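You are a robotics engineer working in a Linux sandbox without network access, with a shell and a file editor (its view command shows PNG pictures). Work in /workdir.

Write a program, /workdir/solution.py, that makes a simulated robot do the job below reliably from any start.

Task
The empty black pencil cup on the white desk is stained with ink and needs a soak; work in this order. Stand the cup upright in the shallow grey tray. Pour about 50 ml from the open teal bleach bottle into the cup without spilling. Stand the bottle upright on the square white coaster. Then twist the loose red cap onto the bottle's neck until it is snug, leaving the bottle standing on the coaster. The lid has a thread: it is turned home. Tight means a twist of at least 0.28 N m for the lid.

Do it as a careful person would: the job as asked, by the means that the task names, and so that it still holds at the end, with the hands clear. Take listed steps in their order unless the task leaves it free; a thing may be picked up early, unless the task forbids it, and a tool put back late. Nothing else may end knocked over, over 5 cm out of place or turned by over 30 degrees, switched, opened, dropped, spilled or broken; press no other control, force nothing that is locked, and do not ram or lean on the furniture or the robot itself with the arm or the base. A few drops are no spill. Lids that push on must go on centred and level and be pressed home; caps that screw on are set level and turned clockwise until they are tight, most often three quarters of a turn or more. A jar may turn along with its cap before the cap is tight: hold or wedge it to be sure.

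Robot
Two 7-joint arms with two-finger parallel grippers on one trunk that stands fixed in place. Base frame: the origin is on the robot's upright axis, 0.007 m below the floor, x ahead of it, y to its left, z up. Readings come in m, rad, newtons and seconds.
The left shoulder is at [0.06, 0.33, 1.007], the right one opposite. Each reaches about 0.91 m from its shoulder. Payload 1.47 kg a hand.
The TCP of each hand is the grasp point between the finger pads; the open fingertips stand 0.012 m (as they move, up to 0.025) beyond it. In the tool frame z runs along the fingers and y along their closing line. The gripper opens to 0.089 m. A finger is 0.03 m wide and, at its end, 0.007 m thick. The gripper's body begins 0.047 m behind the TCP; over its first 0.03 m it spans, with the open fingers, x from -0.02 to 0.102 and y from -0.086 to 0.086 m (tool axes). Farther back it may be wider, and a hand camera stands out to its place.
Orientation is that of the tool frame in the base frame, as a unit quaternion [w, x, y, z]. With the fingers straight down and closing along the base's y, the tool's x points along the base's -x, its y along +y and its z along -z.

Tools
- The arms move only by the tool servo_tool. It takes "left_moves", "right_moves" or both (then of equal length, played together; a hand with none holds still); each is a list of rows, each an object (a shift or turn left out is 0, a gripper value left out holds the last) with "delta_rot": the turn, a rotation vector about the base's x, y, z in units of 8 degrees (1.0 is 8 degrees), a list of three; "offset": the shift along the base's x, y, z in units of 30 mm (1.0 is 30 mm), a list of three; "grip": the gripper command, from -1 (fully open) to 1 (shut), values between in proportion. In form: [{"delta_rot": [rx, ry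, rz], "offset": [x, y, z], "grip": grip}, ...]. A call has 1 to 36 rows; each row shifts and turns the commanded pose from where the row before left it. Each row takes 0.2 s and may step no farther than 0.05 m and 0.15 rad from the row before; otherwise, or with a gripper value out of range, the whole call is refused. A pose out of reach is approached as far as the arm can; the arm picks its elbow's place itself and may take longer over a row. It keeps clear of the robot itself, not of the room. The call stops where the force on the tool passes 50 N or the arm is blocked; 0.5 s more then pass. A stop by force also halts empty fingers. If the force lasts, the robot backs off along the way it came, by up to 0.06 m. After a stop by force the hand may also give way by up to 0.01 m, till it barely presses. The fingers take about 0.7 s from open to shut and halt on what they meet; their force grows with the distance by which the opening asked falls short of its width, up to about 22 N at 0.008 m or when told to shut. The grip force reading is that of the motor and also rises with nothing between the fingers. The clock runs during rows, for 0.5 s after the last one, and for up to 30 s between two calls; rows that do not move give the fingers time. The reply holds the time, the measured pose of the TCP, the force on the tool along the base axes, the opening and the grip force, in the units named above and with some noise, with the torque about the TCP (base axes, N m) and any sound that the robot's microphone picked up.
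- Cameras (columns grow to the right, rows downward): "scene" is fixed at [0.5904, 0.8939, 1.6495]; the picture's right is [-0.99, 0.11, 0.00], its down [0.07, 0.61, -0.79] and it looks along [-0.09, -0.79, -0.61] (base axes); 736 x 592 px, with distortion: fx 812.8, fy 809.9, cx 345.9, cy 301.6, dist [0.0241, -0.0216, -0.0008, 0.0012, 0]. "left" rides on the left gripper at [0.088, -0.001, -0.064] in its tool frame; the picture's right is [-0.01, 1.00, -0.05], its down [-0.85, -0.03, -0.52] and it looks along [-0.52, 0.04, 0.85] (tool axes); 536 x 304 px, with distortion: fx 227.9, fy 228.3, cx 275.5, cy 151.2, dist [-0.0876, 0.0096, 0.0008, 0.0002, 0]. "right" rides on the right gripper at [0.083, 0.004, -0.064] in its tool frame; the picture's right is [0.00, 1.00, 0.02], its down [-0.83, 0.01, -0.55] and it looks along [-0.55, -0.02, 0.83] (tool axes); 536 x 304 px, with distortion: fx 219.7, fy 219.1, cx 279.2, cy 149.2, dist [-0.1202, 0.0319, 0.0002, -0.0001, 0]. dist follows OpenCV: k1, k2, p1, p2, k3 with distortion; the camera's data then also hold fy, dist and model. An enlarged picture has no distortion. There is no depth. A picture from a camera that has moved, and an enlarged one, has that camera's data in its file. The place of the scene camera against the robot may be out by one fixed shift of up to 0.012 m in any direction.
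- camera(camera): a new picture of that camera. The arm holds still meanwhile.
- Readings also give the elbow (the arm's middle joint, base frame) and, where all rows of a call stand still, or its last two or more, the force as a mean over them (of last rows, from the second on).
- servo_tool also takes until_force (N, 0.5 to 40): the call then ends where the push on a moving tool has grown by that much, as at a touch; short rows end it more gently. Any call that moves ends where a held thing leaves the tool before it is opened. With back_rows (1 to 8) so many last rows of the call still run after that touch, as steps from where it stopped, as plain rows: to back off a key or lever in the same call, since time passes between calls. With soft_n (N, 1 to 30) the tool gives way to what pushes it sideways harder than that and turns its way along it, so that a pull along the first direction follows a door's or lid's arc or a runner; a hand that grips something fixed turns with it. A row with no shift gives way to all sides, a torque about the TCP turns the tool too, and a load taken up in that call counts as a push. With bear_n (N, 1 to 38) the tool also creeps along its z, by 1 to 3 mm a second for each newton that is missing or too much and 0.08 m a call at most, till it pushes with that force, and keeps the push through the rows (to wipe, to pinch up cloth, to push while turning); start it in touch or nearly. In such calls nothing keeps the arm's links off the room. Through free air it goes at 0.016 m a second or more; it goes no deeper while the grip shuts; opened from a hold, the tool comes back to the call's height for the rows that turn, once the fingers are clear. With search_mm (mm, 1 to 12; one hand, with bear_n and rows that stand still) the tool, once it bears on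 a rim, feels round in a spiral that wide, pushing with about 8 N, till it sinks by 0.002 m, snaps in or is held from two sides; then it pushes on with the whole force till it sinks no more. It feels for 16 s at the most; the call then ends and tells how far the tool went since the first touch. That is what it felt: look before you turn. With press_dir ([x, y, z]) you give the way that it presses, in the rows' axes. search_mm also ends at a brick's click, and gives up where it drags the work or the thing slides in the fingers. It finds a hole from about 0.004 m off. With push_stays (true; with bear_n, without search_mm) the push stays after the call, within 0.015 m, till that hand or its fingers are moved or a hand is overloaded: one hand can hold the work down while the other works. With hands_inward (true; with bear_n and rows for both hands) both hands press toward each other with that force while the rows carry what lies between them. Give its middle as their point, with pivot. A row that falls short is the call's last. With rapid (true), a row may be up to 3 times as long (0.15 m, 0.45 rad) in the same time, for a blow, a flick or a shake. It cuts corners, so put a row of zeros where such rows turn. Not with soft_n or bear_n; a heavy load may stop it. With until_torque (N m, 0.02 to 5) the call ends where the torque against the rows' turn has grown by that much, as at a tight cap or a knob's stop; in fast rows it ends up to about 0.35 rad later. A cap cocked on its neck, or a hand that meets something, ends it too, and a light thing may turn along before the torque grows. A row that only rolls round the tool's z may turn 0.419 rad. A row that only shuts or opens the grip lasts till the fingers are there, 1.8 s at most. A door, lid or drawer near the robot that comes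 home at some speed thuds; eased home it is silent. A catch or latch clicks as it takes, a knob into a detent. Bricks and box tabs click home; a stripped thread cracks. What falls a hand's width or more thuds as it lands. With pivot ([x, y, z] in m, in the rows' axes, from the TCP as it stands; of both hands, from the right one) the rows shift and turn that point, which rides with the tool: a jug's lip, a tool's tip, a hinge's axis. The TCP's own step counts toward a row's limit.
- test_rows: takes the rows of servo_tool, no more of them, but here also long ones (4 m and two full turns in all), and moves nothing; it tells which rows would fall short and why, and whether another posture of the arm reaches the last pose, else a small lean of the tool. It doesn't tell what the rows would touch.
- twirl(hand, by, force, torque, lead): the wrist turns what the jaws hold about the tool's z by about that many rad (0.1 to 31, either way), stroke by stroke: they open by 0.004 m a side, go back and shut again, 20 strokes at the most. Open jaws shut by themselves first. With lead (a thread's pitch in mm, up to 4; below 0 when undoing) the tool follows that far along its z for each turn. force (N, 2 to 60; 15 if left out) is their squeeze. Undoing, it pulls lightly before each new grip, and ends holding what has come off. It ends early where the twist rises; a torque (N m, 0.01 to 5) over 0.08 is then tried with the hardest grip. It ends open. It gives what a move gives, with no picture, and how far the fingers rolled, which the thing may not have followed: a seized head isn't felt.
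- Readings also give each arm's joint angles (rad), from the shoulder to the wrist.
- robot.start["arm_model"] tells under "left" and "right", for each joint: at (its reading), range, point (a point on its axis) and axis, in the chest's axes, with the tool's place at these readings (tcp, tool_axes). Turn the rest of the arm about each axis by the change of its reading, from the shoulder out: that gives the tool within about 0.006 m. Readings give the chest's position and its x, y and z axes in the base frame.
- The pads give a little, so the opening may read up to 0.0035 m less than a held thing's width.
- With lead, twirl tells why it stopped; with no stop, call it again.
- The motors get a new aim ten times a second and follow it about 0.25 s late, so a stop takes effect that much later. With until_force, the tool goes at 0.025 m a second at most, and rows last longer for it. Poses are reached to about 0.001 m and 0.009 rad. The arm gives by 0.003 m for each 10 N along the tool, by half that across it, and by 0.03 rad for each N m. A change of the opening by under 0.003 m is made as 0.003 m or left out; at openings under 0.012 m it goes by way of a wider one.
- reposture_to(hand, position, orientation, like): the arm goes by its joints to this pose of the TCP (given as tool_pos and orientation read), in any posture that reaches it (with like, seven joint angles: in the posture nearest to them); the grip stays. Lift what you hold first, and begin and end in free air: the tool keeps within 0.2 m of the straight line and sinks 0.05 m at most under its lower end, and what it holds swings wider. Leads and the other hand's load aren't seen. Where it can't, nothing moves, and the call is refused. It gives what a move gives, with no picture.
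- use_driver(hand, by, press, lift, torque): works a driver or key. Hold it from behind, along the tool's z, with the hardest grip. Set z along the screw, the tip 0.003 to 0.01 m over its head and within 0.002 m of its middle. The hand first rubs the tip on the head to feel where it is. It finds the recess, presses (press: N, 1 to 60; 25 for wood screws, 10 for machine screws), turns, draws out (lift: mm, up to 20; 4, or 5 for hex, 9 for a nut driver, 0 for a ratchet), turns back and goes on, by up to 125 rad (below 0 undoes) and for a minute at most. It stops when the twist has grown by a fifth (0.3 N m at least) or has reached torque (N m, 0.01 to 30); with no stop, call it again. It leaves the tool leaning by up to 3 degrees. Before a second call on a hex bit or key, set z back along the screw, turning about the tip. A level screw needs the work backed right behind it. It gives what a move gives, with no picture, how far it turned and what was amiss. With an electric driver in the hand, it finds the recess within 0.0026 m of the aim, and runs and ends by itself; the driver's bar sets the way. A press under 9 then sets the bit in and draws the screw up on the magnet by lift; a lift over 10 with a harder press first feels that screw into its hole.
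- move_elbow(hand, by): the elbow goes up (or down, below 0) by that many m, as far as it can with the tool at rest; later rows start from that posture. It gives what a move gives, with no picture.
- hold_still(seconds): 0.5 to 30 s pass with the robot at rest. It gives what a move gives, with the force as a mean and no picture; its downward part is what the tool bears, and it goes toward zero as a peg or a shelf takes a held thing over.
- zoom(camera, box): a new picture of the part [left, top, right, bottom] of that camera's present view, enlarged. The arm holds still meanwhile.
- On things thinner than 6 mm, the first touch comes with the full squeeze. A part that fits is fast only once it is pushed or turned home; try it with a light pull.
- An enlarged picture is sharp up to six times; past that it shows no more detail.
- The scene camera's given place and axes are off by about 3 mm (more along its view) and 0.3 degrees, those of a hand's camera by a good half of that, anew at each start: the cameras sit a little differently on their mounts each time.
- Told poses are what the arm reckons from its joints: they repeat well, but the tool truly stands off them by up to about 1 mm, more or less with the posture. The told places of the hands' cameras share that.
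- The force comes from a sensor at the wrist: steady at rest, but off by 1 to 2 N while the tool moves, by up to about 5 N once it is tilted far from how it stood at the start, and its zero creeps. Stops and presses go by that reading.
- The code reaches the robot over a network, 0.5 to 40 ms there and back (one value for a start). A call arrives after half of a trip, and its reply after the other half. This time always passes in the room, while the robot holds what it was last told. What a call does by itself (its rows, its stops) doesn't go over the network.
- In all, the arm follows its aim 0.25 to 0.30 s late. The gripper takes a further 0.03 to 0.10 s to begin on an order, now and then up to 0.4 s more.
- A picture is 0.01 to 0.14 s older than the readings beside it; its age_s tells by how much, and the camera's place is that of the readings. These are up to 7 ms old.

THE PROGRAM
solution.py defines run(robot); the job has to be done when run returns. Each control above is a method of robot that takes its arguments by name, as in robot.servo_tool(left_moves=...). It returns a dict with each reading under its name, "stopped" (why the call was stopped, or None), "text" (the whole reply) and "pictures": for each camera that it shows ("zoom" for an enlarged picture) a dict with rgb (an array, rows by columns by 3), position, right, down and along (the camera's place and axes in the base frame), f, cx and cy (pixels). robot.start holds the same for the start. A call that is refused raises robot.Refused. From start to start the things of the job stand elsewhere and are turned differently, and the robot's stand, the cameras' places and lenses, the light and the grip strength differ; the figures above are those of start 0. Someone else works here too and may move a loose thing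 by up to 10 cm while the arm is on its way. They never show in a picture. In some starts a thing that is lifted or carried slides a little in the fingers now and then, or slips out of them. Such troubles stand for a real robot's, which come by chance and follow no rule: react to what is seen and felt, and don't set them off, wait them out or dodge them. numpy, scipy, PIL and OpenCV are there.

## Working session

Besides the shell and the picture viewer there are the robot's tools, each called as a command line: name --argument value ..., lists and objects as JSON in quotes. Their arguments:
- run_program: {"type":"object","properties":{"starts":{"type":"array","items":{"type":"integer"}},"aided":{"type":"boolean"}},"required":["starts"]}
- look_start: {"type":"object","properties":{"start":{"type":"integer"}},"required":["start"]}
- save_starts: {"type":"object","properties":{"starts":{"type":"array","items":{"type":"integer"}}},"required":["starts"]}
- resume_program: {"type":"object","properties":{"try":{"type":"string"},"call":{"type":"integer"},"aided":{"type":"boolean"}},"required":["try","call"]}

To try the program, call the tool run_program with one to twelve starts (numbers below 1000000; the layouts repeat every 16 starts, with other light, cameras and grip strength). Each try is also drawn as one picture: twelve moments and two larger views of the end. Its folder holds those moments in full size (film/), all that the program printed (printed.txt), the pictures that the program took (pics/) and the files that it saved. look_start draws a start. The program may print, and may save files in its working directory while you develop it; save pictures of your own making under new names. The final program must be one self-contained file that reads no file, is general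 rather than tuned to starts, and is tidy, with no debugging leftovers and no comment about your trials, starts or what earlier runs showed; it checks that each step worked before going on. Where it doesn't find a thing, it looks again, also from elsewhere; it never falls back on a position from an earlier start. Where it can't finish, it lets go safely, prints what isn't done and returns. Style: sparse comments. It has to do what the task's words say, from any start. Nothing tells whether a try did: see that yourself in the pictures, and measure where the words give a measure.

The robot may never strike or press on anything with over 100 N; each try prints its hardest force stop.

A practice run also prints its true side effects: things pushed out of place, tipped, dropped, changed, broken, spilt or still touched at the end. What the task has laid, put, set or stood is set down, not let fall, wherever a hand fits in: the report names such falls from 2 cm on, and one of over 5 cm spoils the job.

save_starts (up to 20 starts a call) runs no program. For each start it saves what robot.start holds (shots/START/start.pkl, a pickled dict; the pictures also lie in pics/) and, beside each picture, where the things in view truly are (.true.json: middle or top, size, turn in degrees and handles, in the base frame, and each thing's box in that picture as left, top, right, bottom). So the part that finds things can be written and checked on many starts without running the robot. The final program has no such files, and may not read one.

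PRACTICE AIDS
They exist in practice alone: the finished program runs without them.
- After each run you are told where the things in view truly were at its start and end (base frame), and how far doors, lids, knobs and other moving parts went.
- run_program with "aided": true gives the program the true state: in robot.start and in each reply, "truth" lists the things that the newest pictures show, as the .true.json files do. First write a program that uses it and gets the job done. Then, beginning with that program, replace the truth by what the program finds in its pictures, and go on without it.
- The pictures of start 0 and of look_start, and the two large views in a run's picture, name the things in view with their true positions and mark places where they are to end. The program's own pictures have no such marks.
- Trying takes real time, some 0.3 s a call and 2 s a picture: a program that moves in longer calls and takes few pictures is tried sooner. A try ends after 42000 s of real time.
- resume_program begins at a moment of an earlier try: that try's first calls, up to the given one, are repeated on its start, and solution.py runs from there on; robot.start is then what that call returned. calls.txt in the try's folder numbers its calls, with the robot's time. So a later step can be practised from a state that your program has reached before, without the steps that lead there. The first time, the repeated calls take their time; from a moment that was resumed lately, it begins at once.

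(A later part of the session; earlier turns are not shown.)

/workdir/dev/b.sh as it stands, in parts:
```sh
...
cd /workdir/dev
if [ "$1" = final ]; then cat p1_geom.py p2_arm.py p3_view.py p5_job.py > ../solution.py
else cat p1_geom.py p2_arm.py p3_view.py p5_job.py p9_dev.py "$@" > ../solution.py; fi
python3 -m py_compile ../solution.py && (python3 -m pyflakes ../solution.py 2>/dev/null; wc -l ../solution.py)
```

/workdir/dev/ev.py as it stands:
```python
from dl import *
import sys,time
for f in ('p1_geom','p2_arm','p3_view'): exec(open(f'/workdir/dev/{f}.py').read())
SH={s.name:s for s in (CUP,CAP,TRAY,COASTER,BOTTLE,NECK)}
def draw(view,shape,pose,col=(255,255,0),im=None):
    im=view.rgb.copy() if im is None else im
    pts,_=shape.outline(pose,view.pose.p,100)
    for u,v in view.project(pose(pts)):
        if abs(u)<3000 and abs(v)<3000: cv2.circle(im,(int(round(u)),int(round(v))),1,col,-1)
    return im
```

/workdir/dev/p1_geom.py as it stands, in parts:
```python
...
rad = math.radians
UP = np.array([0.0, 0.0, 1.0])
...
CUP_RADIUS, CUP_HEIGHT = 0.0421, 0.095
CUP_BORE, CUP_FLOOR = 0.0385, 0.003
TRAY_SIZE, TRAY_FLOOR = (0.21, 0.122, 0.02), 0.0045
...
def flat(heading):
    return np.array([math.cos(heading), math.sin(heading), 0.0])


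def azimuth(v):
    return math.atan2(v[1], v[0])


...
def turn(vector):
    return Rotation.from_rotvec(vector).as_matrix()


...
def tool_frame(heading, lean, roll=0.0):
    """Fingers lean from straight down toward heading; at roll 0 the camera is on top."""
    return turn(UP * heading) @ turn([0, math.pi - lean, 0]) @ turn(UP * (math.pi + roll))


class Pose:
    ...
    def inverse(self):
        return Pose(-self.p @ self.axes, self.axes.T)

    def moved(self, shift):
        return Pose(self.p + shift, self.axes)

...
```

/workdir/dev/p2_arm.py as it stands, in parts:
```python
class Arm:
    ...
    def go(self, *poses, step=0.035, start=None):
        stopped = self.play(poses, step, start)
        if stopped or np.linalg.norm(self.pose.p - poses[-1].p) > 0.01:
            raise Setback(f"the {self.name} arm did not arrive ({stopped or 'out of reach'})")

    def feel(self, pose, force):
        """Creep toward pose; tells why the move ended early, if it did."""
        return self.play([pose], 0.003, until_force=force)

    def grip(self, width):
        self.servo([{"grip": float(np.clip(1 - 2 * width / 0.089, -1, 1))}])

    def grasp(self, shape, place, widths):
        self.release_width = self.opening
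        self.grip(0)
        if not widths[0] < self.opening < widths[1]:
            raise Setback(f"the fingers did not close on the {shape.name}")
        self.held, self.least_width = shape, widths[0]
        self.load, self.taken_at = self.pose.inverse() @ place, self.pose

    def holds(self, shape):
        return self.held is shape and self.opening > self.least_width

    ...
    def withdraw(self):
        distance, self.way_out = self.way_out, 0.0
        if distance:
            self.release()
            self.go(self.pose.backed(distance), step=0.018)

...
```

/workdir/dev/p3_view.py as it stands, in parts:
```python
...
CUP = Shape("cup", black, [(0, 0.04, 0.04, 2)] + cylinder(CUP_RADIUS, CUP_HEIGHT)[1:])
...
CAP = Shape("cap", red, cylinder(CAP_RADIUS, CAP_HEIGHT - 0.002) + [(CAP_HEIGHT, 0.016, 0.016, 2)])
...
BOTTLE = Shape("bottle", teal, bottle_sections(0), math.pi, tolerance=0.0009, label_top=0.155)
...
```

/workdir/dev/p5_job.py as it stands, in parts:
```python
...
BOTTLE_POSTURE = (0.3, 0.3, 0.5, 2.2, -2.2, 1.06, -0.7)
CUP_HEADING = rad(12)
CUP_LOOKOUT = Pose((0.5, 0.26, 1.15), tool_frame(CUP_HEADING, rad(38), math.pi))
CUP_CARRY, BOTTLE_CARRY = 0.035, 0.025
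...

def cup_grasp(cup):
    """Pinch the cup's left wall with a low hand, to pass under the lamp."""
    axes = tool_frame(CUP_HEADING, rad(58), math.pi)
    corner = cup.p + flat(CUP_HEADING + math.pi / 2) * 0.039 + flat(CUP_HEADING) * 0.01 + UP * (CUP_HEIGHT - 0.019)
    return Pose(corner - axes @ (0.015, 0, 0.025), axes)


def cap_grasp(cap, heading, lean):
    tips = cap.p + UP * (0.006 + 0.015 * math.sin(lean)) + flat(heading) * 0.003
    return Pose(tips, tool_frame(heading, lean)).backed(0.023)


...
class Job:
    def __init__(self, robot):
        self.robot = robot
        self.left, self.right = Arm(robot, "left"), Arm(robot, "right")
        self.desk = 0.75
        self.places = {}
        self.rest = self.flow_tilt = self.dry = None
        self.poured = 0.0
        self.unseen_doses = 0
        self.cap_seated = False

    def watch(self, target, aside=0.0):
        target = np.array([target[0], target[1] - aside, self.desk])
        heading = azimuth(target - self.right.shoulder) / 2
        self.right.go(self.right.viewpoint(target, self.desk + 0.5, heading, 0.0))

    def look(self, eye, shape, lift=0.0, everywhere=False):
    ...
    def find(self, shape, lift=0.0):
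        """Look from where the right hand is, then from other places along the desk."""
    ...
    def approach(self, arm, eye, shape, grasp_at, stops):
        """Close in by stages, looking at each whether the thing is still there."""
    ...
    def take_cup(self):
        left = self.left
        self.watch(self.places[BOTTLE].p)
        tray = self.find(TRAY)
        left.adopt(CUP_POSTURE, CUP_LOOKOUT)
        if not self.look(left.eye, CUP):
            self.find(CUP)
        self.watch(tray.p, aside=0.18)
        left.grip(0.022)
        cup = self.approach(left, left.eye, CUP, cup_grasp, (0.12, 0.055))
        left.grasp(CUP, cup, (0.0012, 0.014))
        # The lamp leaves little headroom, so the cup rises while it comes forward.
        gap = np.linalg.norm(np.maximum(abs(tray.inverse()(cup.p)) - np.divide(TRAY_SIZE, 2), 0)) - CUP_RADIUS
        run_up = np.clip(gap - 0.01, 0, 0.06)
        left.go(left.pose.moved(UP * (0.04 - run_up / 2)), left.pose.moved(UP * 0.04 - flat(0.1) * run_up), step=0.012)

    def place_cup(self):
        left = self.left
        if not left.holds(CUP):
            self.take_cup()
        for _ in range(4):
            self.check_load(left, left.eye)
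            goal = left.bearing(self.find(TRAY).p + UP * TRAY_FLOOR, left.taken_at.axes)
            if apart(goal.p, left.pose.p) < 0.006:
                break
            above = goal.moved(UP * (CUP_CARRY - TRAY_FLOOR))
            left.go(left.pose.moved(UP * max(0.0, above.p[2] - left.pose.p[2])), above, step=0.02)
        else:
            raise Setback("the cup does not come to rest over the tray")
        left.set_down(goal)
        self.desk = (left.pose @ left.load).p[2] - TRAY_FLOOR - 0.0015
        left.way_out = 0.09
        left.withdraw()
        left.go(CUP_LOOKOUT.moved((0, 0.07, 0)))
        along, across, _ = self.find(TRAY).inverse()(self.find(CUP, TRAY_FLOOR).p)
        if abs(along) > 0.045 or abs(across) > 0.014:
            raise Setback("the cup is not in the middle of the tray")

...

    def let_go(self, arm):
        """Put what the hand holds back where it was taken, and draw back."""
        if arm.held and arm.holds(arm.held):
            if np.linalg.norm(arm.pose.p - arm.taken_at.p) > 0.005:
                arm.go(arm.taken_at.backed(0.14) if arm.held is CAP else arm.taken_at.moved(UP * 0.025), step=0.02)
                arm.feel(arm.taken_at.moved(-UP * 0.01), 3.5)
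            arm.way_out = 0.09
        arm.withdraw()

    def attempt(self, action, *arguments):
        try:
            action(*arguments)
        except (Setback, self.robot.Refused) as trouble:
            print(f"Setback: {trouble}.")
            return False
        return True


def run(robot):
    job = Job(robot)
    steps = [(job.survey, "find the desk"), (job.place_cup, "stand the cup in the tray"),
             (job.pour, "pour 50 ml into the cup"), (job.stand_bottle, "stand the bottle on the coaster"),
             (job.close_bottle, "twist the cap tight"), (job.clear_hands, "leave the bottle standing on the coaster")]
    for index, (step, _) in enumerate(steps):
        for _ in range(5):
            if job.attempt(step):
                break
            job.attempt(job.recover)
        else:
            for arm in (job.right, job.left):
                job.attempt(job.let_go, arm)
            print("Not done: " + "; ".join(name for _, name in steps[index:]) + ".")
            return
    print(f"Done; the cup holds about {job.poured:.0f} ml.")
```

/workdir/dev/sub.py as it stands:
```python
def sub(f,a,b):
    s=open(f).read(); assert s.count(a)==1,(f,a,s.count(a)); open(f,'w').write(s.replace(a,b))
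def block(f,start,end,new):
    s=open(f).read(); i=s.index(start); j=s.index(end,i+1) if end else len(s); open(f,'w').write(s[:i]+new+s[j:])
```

View /workdir/start0/pics/000_scene.png

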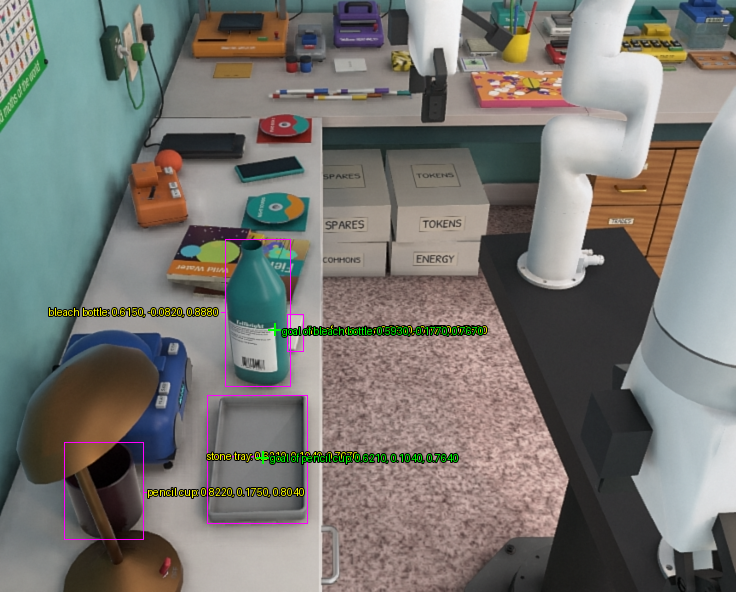

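```bash
cd /workdir/dev; grep -nE 'take_cap|TRUE moved (lid|cd player\[)|PRINT' ../runs/029_start27/log.txt | cut -c1-200 | head -60; echo; grep -nE 'place_cup|TRUE moved pencil|PRINT' ../runs/026_start22/log.txt | grep -v zoom | cut -c1-170 | sed -n 8,26p; for d in ../runs/02[369]*; do echo $d $(grep -c Setback $d/log.txt) $(grep Setback $d/log.txt | cut -c16-60 | sort -u | tr '\n' '|'); done
```

```text
239:136 145.8   right=9 [0.6402, -0.2317, 1.1479] open 0.0695 F [-0.3, 0.0, 0.1]   stand_bottle>take_cap>watch
240:137  camera right stand_bottle>take_cap>find>look
245:138  zoom right stand_bottle>take_cap>find>look
247:139 147.6   right=4 [0.7218, -0.1499, 1.1469] open 0.0695 F [-0.4, 0.0, -0.2]   stand_bottle>take_cap>watch
248:140  zoom right stand_bottle>take_cap>find>look
250:141  zoom right stand_bottle>take_cap
251:142 148.7   right=1 [0.7215, -0.15, 1.1477] open 0.0517 F [-0.15, -0.16, 0.04]   stand_bottle>take_cap
252:143 150.7   right=7 [0.725, -0.1437, 0.9082] open 0.0517 F [-0.3, -0.1, -0.2]   stand_bottle>take_cap>approach
253:144  zoom right stand_bottle>take_cap>approach>confirm>look
255:145 152.1   right=3 [0.7584, -0.1309, 0.8199] open 0.0517 F [-0.4, -0.3, -0.3]   stand_bottle>take_cap>approach
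256:146  zoom right stand_bottle>take_cap>approach>confirm>look
258:147 152.9   right=1 [0.7607, -0.1309, 0.8166] open 0.0517 F [-0.1, 0.1, 0.0]   stand_bottle>take_cap>approach
259:148 156.3   right=14 until_force=5 [0.7745, -0.1252, 0.7784] open 0.0517 F [-0.2, 0.0, 0.1]   stand_bottle>take_cap>approach
260:149  zoom right stand_bottle>take_cap>approach>confirm>look
262:150 157.5   right=1 [0.7745, -0.1252, 0.7786] open 0.0352 F [-0.22, -0.08, 0.17]   stand_bottle>take_cap
263:151 159.3   right=10 [0.7407, -0.138, 0.8726] open 0.0 F [-0.9, 0.0, 0.6] STOP stopped in row 8 (right hand): the held thing left the tool; the commanded pose is now the measured one  stand_bottle
264:      TRUE moved lid [0.795, -0.076, 0.76] 1.0 179
265:PRINT Setback: the right arm did not arrive (stopped in row 8 (right hand): the held thing left the tool; the commanded pose is now the measured one).
271:157 167.1   right=5 [0.6415, -0.2309, 1.1492] open 0.0519 F [-0.2, 0.1, 0.0]   stand_bottle>take_cap>watch
272:158  zoom right stand_bottle>take_cap>find>look
274:159  camera right stand_bottle>take_cap>find>look
278:160  zoom right stand_bottle>take_cap>find>look
280:161 168.9   right=5 [0.7076, -0.1062, 1.1443] open 0.0519 F [-0.5, -0.3, 0.4]   stand_bottle>take_cap>watch
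281:162  zoom right stand_bottle>take_cap>find>look
283:163  zoom right stand_bottle>take_cap
284:164 169.7   right=1 [0.7077, -0.1063, 1.1431] open 0.0519 F [-0.3, -0.12, -0.06]   stand_bottle>take_cap
285:165 172.2   right=9 [0.7451, -0.158, 0.8894] open 0.0519 F [-0.3, -0.5, -0.6]   stand_bottle>take_cap>approach
286:166  zoom right stand_bottle>take_cap>approach>confirm>look
288:167 173.6   right=3 [0.7736, -0.1096, 0.8146] open 0.0519 F [-0.3, -0.2, -0.1]   stand_bottle>take_cap>approach
289:168  zoom right stand_bottle>take_cap>approach>confirm>look
291:169 174.4   right=1 [0.7751, -0.108, 0.811] open 0.0519 F [0.0, -0.1, 0.1]   stand_bottle>take_cap>approach
292:170 177.6   right=14 until_force=5 [0.7848, -0.0899, 0.7842] open 0.0519 F [-0.5, -0.9, -0.5] STOP stopped in row 13 (right hand): the force on the tool changed by as much as was asked; the comman
293:PRINT Setback: the hand met something on its way to the cap.
299:176 186.0   right=10 [0.6413, -0.2313, 1.1474] open 0.0519 F [-0.1, -0.3, -0.7]   stand_bottle>take_cap>watch
300:177  zoom right stand_bottle>take_cap>find>look
302:178 187.6   right=5 [0.708, -0.1066, 1.1447] open 0.0519 F [-0.2, -0.4, 0.0]   stand_bottle>take_cap>watch
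303:179  zoom right stand_bottle>take_cap>find>look
305:180  zoom right stand_bottle>take_cap
306:181 188.5   right=1 [0.7077, -0.1063, 1.1444] open 0.0519 F [-0.24, -0.2, 0.01]   stand_bottle>take_cap
307:182 191.6   right=9 [0.7447, -0.1576, 0.8893] open 0.0519 F [-0.2, -0.3, 0.0]   stand_bottle>take_cap>approach
308:183  zoom right stand_bottle>take_cap>approach>confirm>look
310:184 193.6   right=3 [0.7735, -0.1101, 0.8147] open 0.0519 F [0.0, -0.1, -0.2]   stand_bottle>take_cap>approach
311:185  zoom right stand_bottle>take_cap>approach>confirm>look
313:186 195.2   right=1 [0.7745, -0.1072, 0.8099] open 0.0519 F [-0.2, -0.3, 0.1]   stand_bottle>take_cap>approach
314:187 198.5   right=14 until_force=5 [0.7853, -0.089, 0.7843] open 0.0517 F [-0.2, -0.6, -0.2] STOP stopped in row 14 (right hand): the force on the tool changed by as much as was asked; the command
315:PRINT Setback: the hand met something on its way to the cap.
321:193 207.1   right=10 [0.6404, -0.231, 1.1476] open 0.0519 F [-0.3, -0.3, 0.0]   stand_bottle>take_cap>watch
322:194  zoom right stand_bottle>take_cap>find>look
324:195 208.7   right=5 [0.7082, -0.1076, 1.1435] open 0.0519 F [-0.3, -0.5, 0.3]   stand_bottle>take_cap>watch
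325:196  zoom right stand_bottle>take_cap>find>look
327:197  zoom right stand_bottle>take_cap
328:198 209.6   right=1 [0.7078, -0.1065, 1.1439] open 0.0519 F [-0.37, -0.16, 0.0]   stand_bottle>take_cap
329:199 211.9   right=9 [0.7464, -0.1571, 0.8903] open 0.0519 F [-0.1, -0.1, 0.6]   stand_bottle>take_cap>approach
330:200  zoom right stand_bottle>take_cap>approach>confirm>look
332:201 213.3   right=3 [0.7723, -0.1093, 0.8128] open 0.0519 F [-0.4, -0.4, 0.0]   stand_bottle>take_cap>approach
333:202  zoom right stand_bottle>take_cap>approach>confirm>look
335:203 214.4   right=1 [0.7748, -0.1074, 0.8111] open 0.0519 F [-0.3, -0.6, -0.1]   stand_bottle>take_cap>approach
336:204 217.6   right=14 until_force=5 [0.7846, -0.0884, 0.7839] open 0.0519 F [-0.2, -0.5, -0.1] STOP stopped in row 13 (right hand): the force on the tool changed by as much as was asked; the comman
337:PRINT Setback: the hand met something on its way to the cap.
343:210 226.1   right=10 [0.6408, -0.2312, 1.1485] open 0.0519 F [-0.5, -0.3, 0.4]   stand_bottle>take_cap>watch

38:19 25.9   left=2 [0.7668, 0.0822, 0.8799] open 0.022 F [-0.1, 0.1, 0.3]   place_cup>take_cup>approach
41:21 26.7   left=1 [0.7709, 0.0843, 0.8774] open 0.022 F [-0.1, 0.3, 0.0]   place_cup>take_cup>approach
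42:22 30.7   left=17 until_force=5 [0.8135, 0.0931, 0.8523] open 0.022 F [-0.3, 0.3, 0.0]   place_cup>take_cup>approach
45:24 31.9   left=1 [0.8135, 0.093, 0.8524] open 0.0064 F [-0.27, 0.4, -0.01]   place_cup>take_cup
46:25 33.6   left=7 [0.7598, 0.0874, 0.8882] open 0.0 F [-0.3, 0.1, -0.1] STOP stopped in row 7 (left hand): the held thing left the tool; the commanded pose is now the m
47:      TRUE moved pencil cup [0.798, 0.068, 0.796] -92.0 0
48:PRINT Setback: the left arm did not arrive (stopped in row 7 (left hand): the held thing left the tool; the commanded pose is now the measured one).
53:30 39.8   right=1 [0.5972, -0.1995, 1.154] open 0.0888 F [0.4, -0.1, 0.1]   place_cup>take_cup>watch
56:32 42.5   left=10 [0.4994, 0.2595, 1.1497] open 0.022 F [-0.1, 0.1, -0.7]   place_cup>take_cup
60:34  camera left place_cup>take_cup>look
65:36 43.6   right=1 [0.5651, -0.1896, 1.1547] open 0.0888 F [0.4, 0.0, 0.6]   place_cup>take_cup>watch
66:37 44.4   left=1 [0.4995, 0.2595, 1.15] open 0.022 F [-0.15, 0.25, -0.17]   place_cup>take_cup
67:38 47.2   left=10 [0.6815, 0.0836, 0.9147] open 0.022 F [0.0, 0.4, -0.2]   place_cup>take_cup>approach
70:40 48.3   left=2 [0.7383, 0.0947, 0.8809] open 0.022 F [0.0, 0.4, 0.0]   place_cup>take_cup>approach
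73:42 49.3   left=1 [0.742, 0.0936, 0.8783] open 0.022 F [-0.1, 0.4, -0.2]   place_cup>take_cup>approach
74:43 53.3   left=17 until_force=5 [0.7833, 0.1035, 0.8509] open 0.022 F [-0.1, 0.5, -0.2]   place_cup>take_cup>approach
78:45 54.5   left=1 [0.7834, 0.1039, 0.8508] open 0.0068 F [-0.03, 0.61, 0.01]   place_cup>take_cup
79:46 56.5   left=7 [0.7227, 0.0981, 0.8903] open 0.0068 F [0.1, 0.6, -1.8]   place_cup>take_cup
80:      TRUE moved pencil cup [0.737, 0.062, 0.835] -93.0 1
../runs/023_start4 0
../runs/023_start7 0
../runs/023_start8 0
../runs/023_start9 0
../runs/026_start10 0
../runs/026_start11 0
../runs/026_start12 5 the right arm did not arrive (out of reach).|
../runs/026_start13 0
../runs/026_start14 0
../runs/026_start15 0
../runs/026_start16 0
../runs/026_start17 0
../runs/026_start19 0
../runs/026_start22 1 the left arm did not arrive (stopped in row 7|
../runs/029_start18 0
../runs/029_start20 1 the cup is no longer where it was.|
../runs/029_start21 6 the bottle is no longer where it was.|the right arm did not arrive (stopped in row |
../runs/029_start23 5 the cup did not come down where expected.|the cup is no longer where it was.|
../runs/029_start25 0
../runs/029_start27 10 the bottle is no longer where it was.|the cap did not go onto the neck.|the hand met something on its way to the cap.|the right arm did not arrive (stopped in row |
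../runs/029_start28 0
../runs/029_start29 0
```

```bash
cd /workdir/dev; python3 - <<'E'
from sub import *
f='p5_job.py'
sub(f,'''CUP_HEADING = rad(12)
CUP_LOOKOUT = Pose((0.5, 0.26, 1.15), tool_frame(CUP_HEADING, rad(38), math.pi))''','''CUP_LOOKOUT = Pose((0.5, 0.26, 1.15), tool_frame(rad(12), rad(38), math.pi))''')
block(f,'def cup_grasp','def cap_grasp','''def cup_grasp(cup, heading, side):
    """Pinch the cup's left or right wall with a low hand, to pass under the lamp."""
    axes = tool_frame(heading, rad(66), math.pi)
    corner = cup.p + turn(UP * heading) @ (0.012, side * CUP_BORE, CUP_HEIGHT - 0.015)
    return Pose(corner - axes @ (0.015, 0, 0.025), axes)


''')
sub(f,"self.rest = self.flow_tilt = self.dry = None","self.cup_home = self.rest = self.flow_tilt = self.dry = None")
block(f,'        if not self.look(left.eye, CUP):','    def place_cup','''        cup = self.look(left.eye, CUP) or self.find(CUP)
        self.cup_home = min(self.cup_home or cup, cup, key=lambda place: place.p[0])
        # Player, lamp foot and shade leave one low way in and out: past the foremost place where the cup has stood.
        way = cup.p - self.cup_home.p + (0.067, -0.026, 0)
        side = -math.copysign(1, way[1])
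        heading = azimuth(way) + side * math.asin(CUP_BORE / np.linalg.norm(way))
        self.watch(tray.p, aside=0.18)
        left.grip(0.022)
        cup = self.approach(left, left.eye, CUP, lambda place: cup_grasp(place, heading, side), (0.12, 0.055))
        left.grasp(CUP, cup, (0.0012, 0.014))
        gap = np.linalg.norm(np.maximum(abs(tray.inverse()(self.cup_home.p)) - np.divide(TRAY_SIZE, 2), 0))
        run_up = np.clip(gap - CUP_RADIUS - 0.01, 0, 0.06)
        lifted = left.pose.moved(UP * 0.01)
        out = lifted.moved((self.cup_home.p - cup.p) * (1, 1, 0))
        left.go(lifted, out, out.moved(UP * (CUP_CARRY - 0.01) - flat(0.1) * run_up), step=0.012)

''')
block(f,'    def let_go','    def attempt','''    def let_go(self, arm):
        """Set down what the hand holds, the cap well to the right of the bottle, and draw back."""
        if arm.held and arm.holds(arm.held):
            spot, height = arm.taken_at, 0.025
            if arm.held is CAP:
                spot, height = Pose(self.places[BOTTLE].p + (0.06, -0.18, -0.01), spot.axes), 0.12
                arm.go(Pose((*spot.p[:2], arm.pose.p[2]), spot.axes))
            if np.linalg.norm(arm.pose.p - spot.p) > 0.005:
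                arm.go(spot.moved(UP * height), step=0.02)
                arm.feel(spot.moved(-UP * 0.01), 3.5)
            arm.way_out = 0.09
        arm.withdraw()

''')
sub(f,'''            for arm in (job.right, job.left):
                job.attempt(job.let_go, arm)''','''            for arm in (job.left, job.right):
                job.attempt(job.let_go, arm)''')
E
cat > x_cuponly.py <<'E'

def _stop(self): raise SystemExit
_pour = Job.pour
Job.pour = Job.stand_bottle = Job.close_bottle = Job.clear_hands = lambda self: None
E
sed -i 's/else cat p1_geom.py p2_arm.py p3_view.py p5_job.py p9_dev.py "$@"/else cat p1_geom.py p2_arm.py p3_view.py p5_job.py p9_dev.py "$@"/' b.sh; ./b.sh x_cuponly.py
```

```text
1105 ../solution.py
```

run_program --starts '[20,23,22,9,12]' --aided true

```text
start 20: the program ran to its end; ended at 42 s after 36 calls; force stops 0; side effects: none; picture: runs/030_start20/film.png
truly, at the start (base frame, m): pencil cup middle [0.784, 0.159, 0.805], turned -104.0 degrees; stone tray middle [0.601, 0.097, 0.768], turned -88.0 degrees; bleach bottle middle [0.58, -0.079, 0.889], turned 93.0 degrees; transfer coaster middle [0.587, -0.185, 0.761], turned -90.0 degrees
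truly, at the end (base frame, m): pencil cup middle [0.601, 0.098, 0.809], turned -105.0 degrees; stone tray middle [0.601, 0.097, 0.768], turned -88.0 degrees; bleach bottle middle [0.58, -0.079, 0.889], turned 93.0 degrees; transfer coaster middle [0.587, -0.185, 0.761], turned -90.0 degrees; cd player stop button middle [0.709, -0.047, 0.861], slid to -0.0 (shut 0.0, open 0.003); desk lamp middle [0.75, 0.226, 0.917], turned -93.0 degrees; cd player skip button middle [0.714, 0.036, 0.861], slid to -0.0 (shut 0.0, open 0.003); cd player play button middle [0.715, 0.062, 0.861], slid to -0.0 (shut 0.0, open 0.003); cd player lid middle [0.794, -0.002, 0.888], turned to -0.0 degrees (shut 0.0, open 85.0); desk lamp power switch middle [0.698, 0.274, 0.792], turned to -0.0 degrees (shut 0.0, open 50.0); soap dispenser pump middle [0.729, 0.505, 0.845], slid to -0.0 (shut 0.0, open 0.013); lid middle [0.725, -0.165, 0.772], turned -131.0 degrees; cd player middle [0.781, -0.001, 0.814], turned -93.0 degrees
truly, parts that move: cd player stop button slides from 0 (shut) to 3 (open) mm: -0 at the start, -0 to -0 on the way, -0 at the end; cd player skip button slides from 0 (shut) to 3 (open) mm: -0 at the start, -0 to -0 on the way, -0 at the end; cd player lid turns from 0 (shut) to 85 (open) degrees: -0 at the start, -0 to -0 on the way, -0 at the end; cd player play button slides from 0 (shut) to 3 (open) mm: -0 at the start, -0 to -0 on the way, -0 at the end; desk lamp power switch turns from 0 (shut) to 50 (open) degrees: -0 at the start, -0 to -0 on the way, -0 at the end; desk drawer slides from 0 (shut) to 300 (open) mm: 0 at the start, 0 to 0 on the way, 0 at the end; soap dispenser pump slides from 0 (shut) to 13 (open) mm: -0 at the start, -0 to -0 on the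 way, -0 at the end
[36] Done; the cup holds about 0 ml.

start 23: the program ran to its end; ended at 45 s after 36 calls; force stops 0; side effects: none; picture: runs/030_start23/film.png
truly, at the start (base frame, m): pencil cup middle [0.776, 0.228, 0.802], turned -84.0 degrees; stone tray middle [0.599, 0.135, 0.764], turned -79.0 degrees; bleach bottle middle [0.558, -0.04, 0.886], turned 18.0 degrees; transfer coaster middle [0.638, -0.159, 0.758], turned -75.0 degrees
truly, at the end (base frame, m): pencil cup middle [0.599, 0.138, 0.806], turned -77.0 degrees; stone tray middle [0.599, 0.135, 0.764], turned -79.0 degrees; bleach bottle middle [0.558, -0.04, 0.886], turned 18.0 degrees; transfer coaster middle [0.638, -0.159, 0.758], turned -75.0 degrees; desk lamp middle [0.737, 0.295, 0.914], turned -89.0 degrees; cd player stop button middle [0.715, 0.019, 0.858], slid to -0.0 (shut 0.0, open 0.003); cd player skip button middle [0.713, 0.103, 0.858], slid to -0.0 (shut 0.0, open 0.003); cd player play button middle [0.713, 0.129, 0.858], slid to -0.0 (shut 0.0, open 0.003); cd player lid middle [0.797, 0.071, 0.885], turned to -0.0 degrees (shut 0.0, open 85.0); desk lamp power switch middle [0.681, 0.339, 0.789], turned to -0.0 degrees (shut 0.0, open 50.0); soap dispenser pump middle [0.696, 0.572, 0.842], slid to -0.0 (shut 0.0, open 0.013); cd player middle [0.783, 0.07, 0.811], turned -89.0 degrees
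truly, parts that move: cd player stop button slides from 0 (shut) to 3 (open) mm: -0 at the start, -0 to -0 on the way, -0 at the end; cd player skip button slides from 0 (shut) to 3 (open) mm: -0 at the start, -0 to -0 on the way, -0 at the end; cd player lid turns from 0 (shut) to 85 (open) degrees: -0 at the start, -0 to -0 on the way, -0 at the end; cd player play button slides from 0 (shut) to 3 (open) mm: -0 at the start, -0 to -0 on the way, -0 at the end; desk lamp power switch turns from 0 (shut) to 50 (open) degrees: -0 at the start, -0 to -0 on the way, -0 at the end; desk drawer slides from 0 (shut) to 300 (open) mm: 0 at the start, 0 to 0 on the way, 0 at the end; soap dispenser pump slides from 0 (shut) to 13 (open) mm: -0 at the start, -0 to -0 on the way, -0 at the end; shampoo pump bottle pump slides from 0 (shut) to 13 (open) mm: -0 at the start, -0 to -0 on the way, -0 at the end
[36] Done; the cup holds about 0 ml.

start 22: the program ran to its end; ended at 46 s after 37 calls; force stops 0; side effects: none; picture: runs/030_start22/film.png
truly, at the start (base frame, m): pencil cup middle [0.827, 0.058, 0.796], turned -104.0 degrees; stone tray middle [0.619, 0.001, 0.758], turned -96.0 degrees; bleach bottle middle [0.648, -0.188, 0.88], turned -2.0 degrees; transfer coaster middle [0.575, -0.289, 0.752], turned -95.0 degrees
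truly, at the end (base frame, m): pencil cup middle [0.618, 0.004, 0.8], turned -104.0 degrees; stone tray middle [0.619, 0.001, 0.758], turned -96.0 degrees; bleach bottle middle [0.648, -0.188, 0.88], turned -2.0 degrees; transfer coaster middle [0.575, -0.289, 0.752], turned -95.0 degrees; cd player stop button middle [0.737, -0.138, 0.852], slid to -0.0 (shut 0.0, open 0.003); cd player skip button middle [0.743, -0.054, 0.852], slid to -0.0 (shut 0.0, open 0.003); cd player play button middle [0.745, -0.028, 0.852], slid to -0.0 (shut 0.0, open 0.003); cd player lid middle [0.823, -0.094, 0.879], turned to -0.0 degrees (shut 0.0, open 85.0); desk lamp middle [0.791, 0.137, 0.908], turned -96.0 degrees; soap dispenser pump middle [0.783, 0.417, 0.836], slid to -0.0 (shut 0.0, open 0.013); lid middle [0.756, -0.254, 0.762], turned -142.0 degrees; cd player middle [0.81, -0.093, 0.805], turned -94.0 degrees
truly, parts that move: cd player stop button slides from 0 (shut) to 3 (open) mm: -0 at the start, -0 to -0 on the way, -0 at the end; cd player skip button slides from 0 (shut) to 3 (open) mm: -0 at the start, -0 to -0 on the way, -0 at the end; cd player play button slides from 0 (shut) to 3 (open) mm: -0 at the start, -0 to -0 on the way, -0 at the end; cd player lid turns from 0 (shut) to 85 (open) degrees: -0 at the start, -0 to -0 on the way, -0 at the end; desk lamp power switch turns from 0 (shut) to 50 (open) degrees: -0 at the start, -0 to -0 on the way, -0 at the end; desk drawer slides from 0 (shut) to 300 (open) mm: 0 at the start, 0 to 0 on the way, 0 at the end; soap dispenser pump slides from 0 (shut) to 13 (open) mm: -0 at the start, -0 to -0 on the way, -0 at the end
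[37] Done; the cup holds about 0 ml.

start 9: the program ran to its end; ended at 91 s after 108 calls; force stops 0; side effects: none; picture: runs/030_start9/film.png
truly, at the start (base frame, m): pencil cup middle [0.808, 0.151, 0.798], turned -100.0 degrees; stone tray middle [0.607, 0.197, 0.76], turned -68.0 degrees; bleach bottle middle [0.602, -0.099, 0.882], turned 119.0 degrees; transfer coaster middle [0.564, -0.2, 0.754], turned 167.0 degrees
truly, at the end (base frame, m): pencil cup middle [0.655, 0.164, 0.811], turned -103.0 degrees; stone tray middle [0.607, 0.197, 0.76], turned -68.0 degrees; bleach bottle middle [0.602, -0.099, 0.882], turned 119.0 degrees; transfer coaster middle [0.564, -0.2, 0.754], turned 167.0 degrees; cd player play button middle [0.737, 0.055, 0.854], slid to -0.0 (shut 0.0, open 0.003); desk lamp power switch middle [0.722, 0.267, 0.784], turned to -0.0 degrees (shut 0.0, open 50.0); cd player skip button middle [0.735, 0.029, 0.854], slid to -0.0 (shut 0.0, open 0.003); desk lamp middle [0.774, 0.218, 0.91], turned -94.0 degrees; cd player stop button middle [0.73, -0.055, 0.854], slid to -0.0 (shut 0.0, open 0.003); desk drawer middle [0.686, 0.176, 0.638], slid to 0.0 (shut 0.0, open 0.3); cd player lid middle [0.816, -0.01, 0.88], turned to -0.0 degrees (shut 0.0, open 85.0); cd player middle [0.802, -0.009, 0.807], turned -94.0 degrees; soap dispenser pump middle [0.756, 0.497, 0.837], slid to -0.0 (shut 0.0, open 0.013); headset middle [0.621, 0.526, 0.759], turned -86.0 degrees; soap dispenser middle [0.758, 0.488, 0.75], turned -74.0 degrees; lid middle [0.762, -0.185, 0.764], turned -117.0 degrees
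truly, parts that move: cd player stop button slides from 0 (shut) to 3 (open) mm: -0 at the start, -0 to -0 on the way, -0 at the end; cd player skip button slides from 0 (shut) to 3 (open) mm: -0 at the start, -0 to -0 on the way, -0 at the end; cd player play button slides from 0 (shut) to 3 (open) mm: -0 at the start, -0 to -0 on the way, -0 at the end; cd player lid turns from 0 (shut) to 85 (open) degrees: -0 at the start, -0 to -0 on the way, -0 at the end; desk lamp power switch turns from 0 (shut) to 50 (open) degrees: -0 at the start, -0 to -0 on the way, -0 at the end; desk drawer slides from 0 (shut) to 300 (open) mm: 0 at the start, 0 to 0 on the way, 0 at the end; soap dispenser pump slides from 0 (shut) to 13 (open) mm: -0 at the start, -0 to -0 on the way, -0 at the end
[31] Setback: the left arm did not arrive (stopped in row 9 (left hand): the held thing left the tool; the commanded pose is now the measured one).
[49] Setback: the cup is no longer where it was.
[68] Setback: the cup is no longer where it was.
[87] Setback: the cup is no longer where it was.
[106] Setback: the cup is no longer where it was.
[108] Not done: stand the cup in the tray; pour 50 ml into the cup; stand the bottle on the coaster; twist the cap tight; leave the bottle standing on the coaster.

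start 12: the program ran to its end; ended at 45 s after 40 calls; force stops 0; side effects: none; picture: runs/030_start12/film.png
truly, at the start (base frame, m): pencil cup middle [0.792, 0.247, 0.803], turned -87.0 degrees; stone tray middle [0.606, 0.221, 0.766], turned -86.0 degrees; bleach bottle middle [0.648, -0.009, 0.887], turned 112.0 degrees; transfer coaster middle [0.601, -0.135, 0.759], turned -88.0 degrees
truly, at the end (base frame, m): pencil cup middle [0.602, 0.219, 0.807], turned -86.0 degrees; stone tray middle [0.606, 0.221, 0.766], turned -86.0 degrees; bleach bottle middle [0.648, -0.009, 0.887], turned 112.0 degrees; transfer coaster middle [0.601, -0.135, 0.759], turned -88.0 degrees; cd player stop button middle [0.744, 0.036, 0.859], slid to -0.0 (shut 0.0, open 0.003); desk lamp middle [0.767, 0.312, 0.915], turned -89.0 degrees; cd player skip button middle [0.743, 0.12, 0.859], slid to -0.0 (shut 0.0, open 0.003); cd player play button middle [0.742, 0.146, 0.859], slid to -0.0 (shut 0.0, open 0.003); cd player lid middle [0.826, 0.087, 0.886], turned to -0.0 degrees (shut 0.0, open 85.0); desk lamp power switch middle [0.711, 0.356, 0.79], turned to -0.0 degrees (shut 0.0, open 50.0); cd player middle [0.812, 0.087, 0.812], turned -89.0 degrees
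truly, parts that move: cd player stop button slides from 0 (shut) to 3 (open) mm: -0 at the start, -0 to -0 on the way, -0 at the end; cd player skip button slides from 0 (shut) to 3 (open) mm: -0 at the start, -0 to -0 on the way, -0 at the end; cd player lid turns from 0 (shut) to 85 (open) degrees: -0 at the start, -0 to -0 on the way, -0 at the end; cd player play button slides from 0 (shut) to 3 (open) mm: -0 at the start, -0 to -0 on the way, -0 at the end; desk lamp power switch turns from 0 (shut) to 50 (open) degrees: -0 at the start, -0 to -0 on the way, -0 at the end; desk drawer slides from 0 (shut) to 300 (open) mm: 0 at the start, 0 to 0 on the way, 0 at the end; soap dispenser pump slides from 0 (shut) to 13 (open) mm: -0 at the start, -0 to -0 on the way, -0 at the end; shampoo pump bottle pump slides from 0 (shut) to 13 (open) mm: -0 at the start, -0 to -0 on the way, -0 at the end
[40] Done; the cup holds about 0 ml.
```

```bash
cd /workdir/dev; sed -n '/^22 /,/^51 /p' ../runs/030_start9/log.txt | cut -c1-190; python3 rp.py 3 0.9 030_start9:36 39 43 45 48 49
```

```text
22 29.7   left=17 until_force=5 [0.7957, 0.1845, 0.8549] open 0.0216 F [-0.1, -0.1, 0.0]   place_cup>take_cup>approach
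23  zoom left place_cup>take_cup>approach>confirm>look
    fit#33 cup share 0.74 [0.8077 0.1507 0.7509] yaw 9 tilt 0.0 d [ 0.6  2.1 -0. ] ERR [-0.3 -0.3  0.4] yaw -0 tilt 0.0/0
24 30.9   left=1 [0.7961, 0.185, 0.8554] open 0.0068 F [0.18, 0.38, 1.14]   place_cup>take_cup
      TRUE moved pencil cup [0.808, 0.147, 0.798] -101.0 0
25 33.1   left=8 [0.7412, 0.1757, 0.8898] open 0.0068 F [0.4, 0.6, -1.8]   place_cup>take_cup
      TRUE moved pencil cup [0.753, 0.138, 0.832] -101.0 0
26  zoom left place_cup>check_load
    fit#36 cup share 0.70 [0.7515 0.1367 0.7853] yaw 9 tilt 1.3 d [-0.1 -4.4  0.1] ERR [-0.6 -0.7  0.8] yaw -0 tilt 1.3/0
27  zoom right place_cup>find>look
    fit#39 tray share 0.43 [0.6053 0.1981 0.7507] yaw 111 tilt 0.0 d [-3.5  3.3 -0.2] ERR [-1.7  1.1  0.7] yaw -1 tilt 0.0/0
28  camera right place_cup>find>look
    fit#42 tray share 0.39 [0.6061 0.1828 0.7508] yaw 117 tilt 0.0 d [ 2.3  3.1 -0.1] ERR [ -0.9 -14.2   0.8] yaw 5 tilt 0.0/0
    fit#43 tray share 0.12 [0.7567 0.2143 0.7509] yaw 94 tilt 0.0 d [ 7.9 -0.5 -0. ] ERR [149.7  17.3   0.9] yaw -18 tilt 0.0/0
    fit#44 tray share 0.38 [0.6049 0.1812 0.7508] yaw 117 tilt 0.0 d [-3.9 21.5 -0.1] ERR [ -2.1 -15.8   0.8] yaw 5 tilt 0.0/0
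    fit#45 tray share 0.22 [0.6633 0.1205 0.7509] yaw 145 tilt 0.0 d [ 4.5  5.8 -0. ] ERR [ 56.3 -76.5   0.9] yaw 33 tilt 0.0/0
29 cpu1.2 zoom right place_cup>find>look
    fit#46 tray share 0.42 [0.6096 0.189  0.751 ] yaw 111 tilt 0.0 d [3.5 6.2 0.2] ERR [ 2.6 -8.   1. ] yaw -1 tilt 0.0/0
    fit#47 tray share 0.31 [0.6055 0.181  0.7508] yaw 117 tilt 0.0 d [-0.5 -1.8 -0. ] ERR [ -1.5 -16.    0.8] yaw 5 tilt 0.0/0
30  zoom right place_cup>find>look
    fit#49 tray share 0.28 [0.6029 0.1871 0.7508] yaw 116 tilt 0.0 d [-1.9  5.8 -0. ] ERR [-4.1 -9.9  0.8] yaw 4 tilt 0.0/0
    fit#50 tray share 0.29 [0.6047 0.1816 0.7508] yaw 117 tilt 0.0 d [-0.2  0.4  0. ] ERR [ -2.3 -15.4   0.8] yaw 5 tilt 0.0/0
31 37.0   left=9 [0.6049, 0.2321, 0.8907] open 0.0 F [-0.1, 0.0, -0.3] STOP stopped in row 9 (left hand): the held thing left the tool; the commanded pose is now the measured one  place_cup
      TRUE moved pencil cup [0.655, 0.164, 0.811] -103.0 17
PRINT Setback: the left arm did not arrive (stopped in row 9 (left hand): the held thing left the tool; the commanded pose is now the measured one).
32 38.0  hold_still seconds=0.5 [0.6048, 0.2319, 0.8905] open 0.0 F [-0.19, -0.08, 0.07]   recover
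33 39.1  hold_still seconds=0.5 [0.6049, 0.2319, 0.8905] open 0.0 F [-0.19, -0.08, 0.09]   recover
34 40.0   left=1 [0.6049, 0.2319, 0.8906] open 0.0221 F [-0.2, -0.1, 0.1]   recover
35 42.0   left=7 [0.4967, 0.2099, 0.9386] open 0.0221 F [0.1, 0.0, 0.0]   recover
36 43.3   right=4 [0.552, -0.1147, 1.1548] open 0.0889 F [-0.2, 0.3, -0.2]   place_cup>take_cup>watch
37  zoom right place_cup>take_cup>find>look
    fit#52 tray share 0.72 [0.6054 0.2015 0.7481] yaw 112 tilt 0.0 d [ 0.1  3.4 -2.9] ERR [-1.6  4.5 -1.9] yaw -0 tilt 0.0/0
38 45.4   left=7 [0.501, 0.26, 1.1502] open 0.0221 F [0.6, -0.3, -0.2]   place_cup>take_cup
39  zoom left place_cup>take_cup>look
    fit#55 cup share 0.09 [0.7431 0.1421 0.7507] yaw 9 tilt 0.0 d [-8.5  5.4 -0.3] ERR [ 88.1 -21.9 -12.8] yaw 0 tilt 0.0/17
    fit#56 cup share 0.07 [0.7457 0.1418 0.7507] yaw 9 tilt 0.0 d [-5.9  5.1 -0.2] ERR [ 90.7 -22.2 -12.8] yaw -0 tilt 0.0/17
40  camera left place_cup>take_cup>look
    fit#58 cup share 0.41 [0.6669 0.1596 0.7507] yaw 0 tilt 0.0 d [ 0.3  2.9 -0.2] ERR [ 11.9  -4.4 -12.8] yaw -0 tilt 0.0/17
    fit#60 cup share 0.47 [0.6653 0.1517 0.7516] yaw -1 tilt 0.0 d [-11.3   5.    0.7] ERR [ 10.3 -12.3 -11.9] yaw -0 tilt 0.0/17
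    fit#61 cup share 0.35 [0.6276 0.169  0.7511] yaw -0 tilt 0.0 d [6.1 2.2 0.2] ERR [-27.4   5.  -12.4] yaw 0 tilt 0.0/17
41  zoom left place_cup>take_cup>look
    fit#62 cup share 0.40 [0.6681 0.1541 0.7504] yaw 0 tilt 0.0 d [ 1.2 -5.5 -0.3] ERR [ 13.1  -9.9 -13.1] yaw 0 tilt 0.0/17
    fit#63 cup share 0.22 [0.6684 0.1594 0.7506] yaw 0 tilt 0.0 d [ 1.5 -0.3 -0.1] ERR [ 13.4  -4.6 -12.9] yaw 0 tilt 0.0/17
42  zoom left place_cup>take_cup>look
    fit#65 cup share 0.38 [0.6682 0.1545 0.7503] yaw 1 tilt 0.0 d [ 1.3 -5.1 -0.4] ERR [ 13.2  -9.5 -13.2] yaw -0 tilt 0.0/17
    fit#66 cup share 0.21 [0.6678 0.1588 0.7505] yaw 0 tilt 0.0 d [ 0.9 -0.8 -0.2] ERR [ 12.8  -5.2 -13. ] yaw 0 tilt 0.0/17
    fit#67 cup share 0.24 [0.6669 0.1597 0.7508] yaw -0 tilt 0.0 d [0. 0. 0.] ERR [ 11.9  -4.3 -12.7] yaw 0 tilt 0.0/17
43 47.3   right=4 [0.557, 0.0022, 1.1552] open 0.0889 F [0.0, 0.0, -0.3]   place_cup>take_cup>watch
44 48.1   left=1 [0.5008, 0.2603, 1.15] open 0.0221 F [-0.2, 0.08, -0.04]   place_cup>take_cup
45 50.4   left=8 [0.5488, 0.17, 0.9035] open 0.0221 F [-0.2, 0.0, 0.0]   place_cup>take_cup>approach
46  zoom left place_cup>take_cup>approach>confirm>look
    fit#68 cup share 0.44 [0.6733 0.1663 0.7534] yaw 0 tilt 0.0 d [ 5.2 12.1  2.5] ERR [ 18.3   2.3 -10.1] yaw -0 tilt 0.0/17
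    fit#69 cup share 0.24 [0.6757 0.1583 0.751 ] yaw 0 tilt 0.0 d [7.6 4.1 0.1] ERR [ 20.7  -5.7 -12.5] yaw -0 tilt 0.0/17
    fit#70 cup share 0.20 [0.6739 0.156  0.7515] yaw 0 tilt 0.0 d [5.7 1.8 0.5] ERR [ 18.9  -8.  -12. ] yaw -0 tilt 0.0/17
47  camera left place_cup>take_cup>approach>confirm>look
    fit#71 cup share 0.49 [0.6793 0.1672 0.7507] yaw 0 tilt 0.0 d [ 6.2  3.  -0.2] ERR [ 24.3   3.2 -12.8] yaw -0 tilt 0.0/17
    fit#72 cup share 0.34 [0.836  0.2076 0.75  ] yaw 0 tilt 0.0 d [-2.1 -1.5 -1. ] ERR [181.   43.6 -13.5] yaw 0 tilt 0.0/17
    fit#73 cup share 0.33 [0.7186 0.1772 0.7504] yaw -0 tilt 0.0 d [-9.6 -2.  -0.6] ERR [ 63.6  13.2 -13.1] yaw -0 tilt 0.0/17
    fit#74 cup share 0.35 [0.7847 0.1942 0.7498] yaw -0 tilt 0.0 d [-3.4  0.1 -1.2] ERR [129.7  30.2 -13.7] yaw -0 tilt 0.0/17
48  zoom left place_cup>take_cup>approach>confirm>look
    fit#75 cup share 0.48 [0.6768 0.1677 0.7517] yaw -0 tilt 0.0 d [-2.5  0.6  1. ] ERR [ 21.8   3.7 -11.8] yaw 0 tilt 0.0/17
    fit#76 cup share 0.48 [0.6778 0.1681 0.7512] yaw -0 tilt 0.0 d [-1.5  1.   0.5] ERR [ 22.8   4.1 -12.3] yaw -0 tilt 0.0/17
49  zoom left place_cup>take_cup>approach>confirm>look
    fit#78 cup share 0.16 [0.8358 0.2105 0.7507] yaw 0 tilt 0.0 d [-0.2  2.9  0.7] ERR [180.8  46.5 -12.8] yaw 0 tilt 0.0/17
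PRINT Setback: the cup is no longer where it was.
50 51.9  hold_still seconds=0.5 [0.5488, 0.1699, 0.9035] open 0.0221 F [-0.09, 0.06, 0.07]   recover
51 52.9  hold_still seconds=0.5 [0.5489, 0.1699, 0.9035] open 0.0221 F [-0.09, 0.05, 0.05]   recoverTraceback (most recent call last):
  File "/workdir/dev/rp.py", line 21, in <module>
    else: ims.append(pic(run,int(a))['rgb']); lab.append(f'{run} {a}')
                     ~~~^^^^^^^^^^^^
  File "/workdir/dev/rp.py", line 11, in pic
    f=picmap(run)[n]; j=json.load(open(f[:-4]+'.json')); j['rgb']=cv2.imread(f)[...,::-1].copy(); return j
      ~~~~~~~~~~~^^^
KeyError: 36
```

```bash
cd /workdir/dev; python3 rp.py 3 0.9 030_start9:27 37 40 41 46 47 && echo ok
```

```text
ok
```

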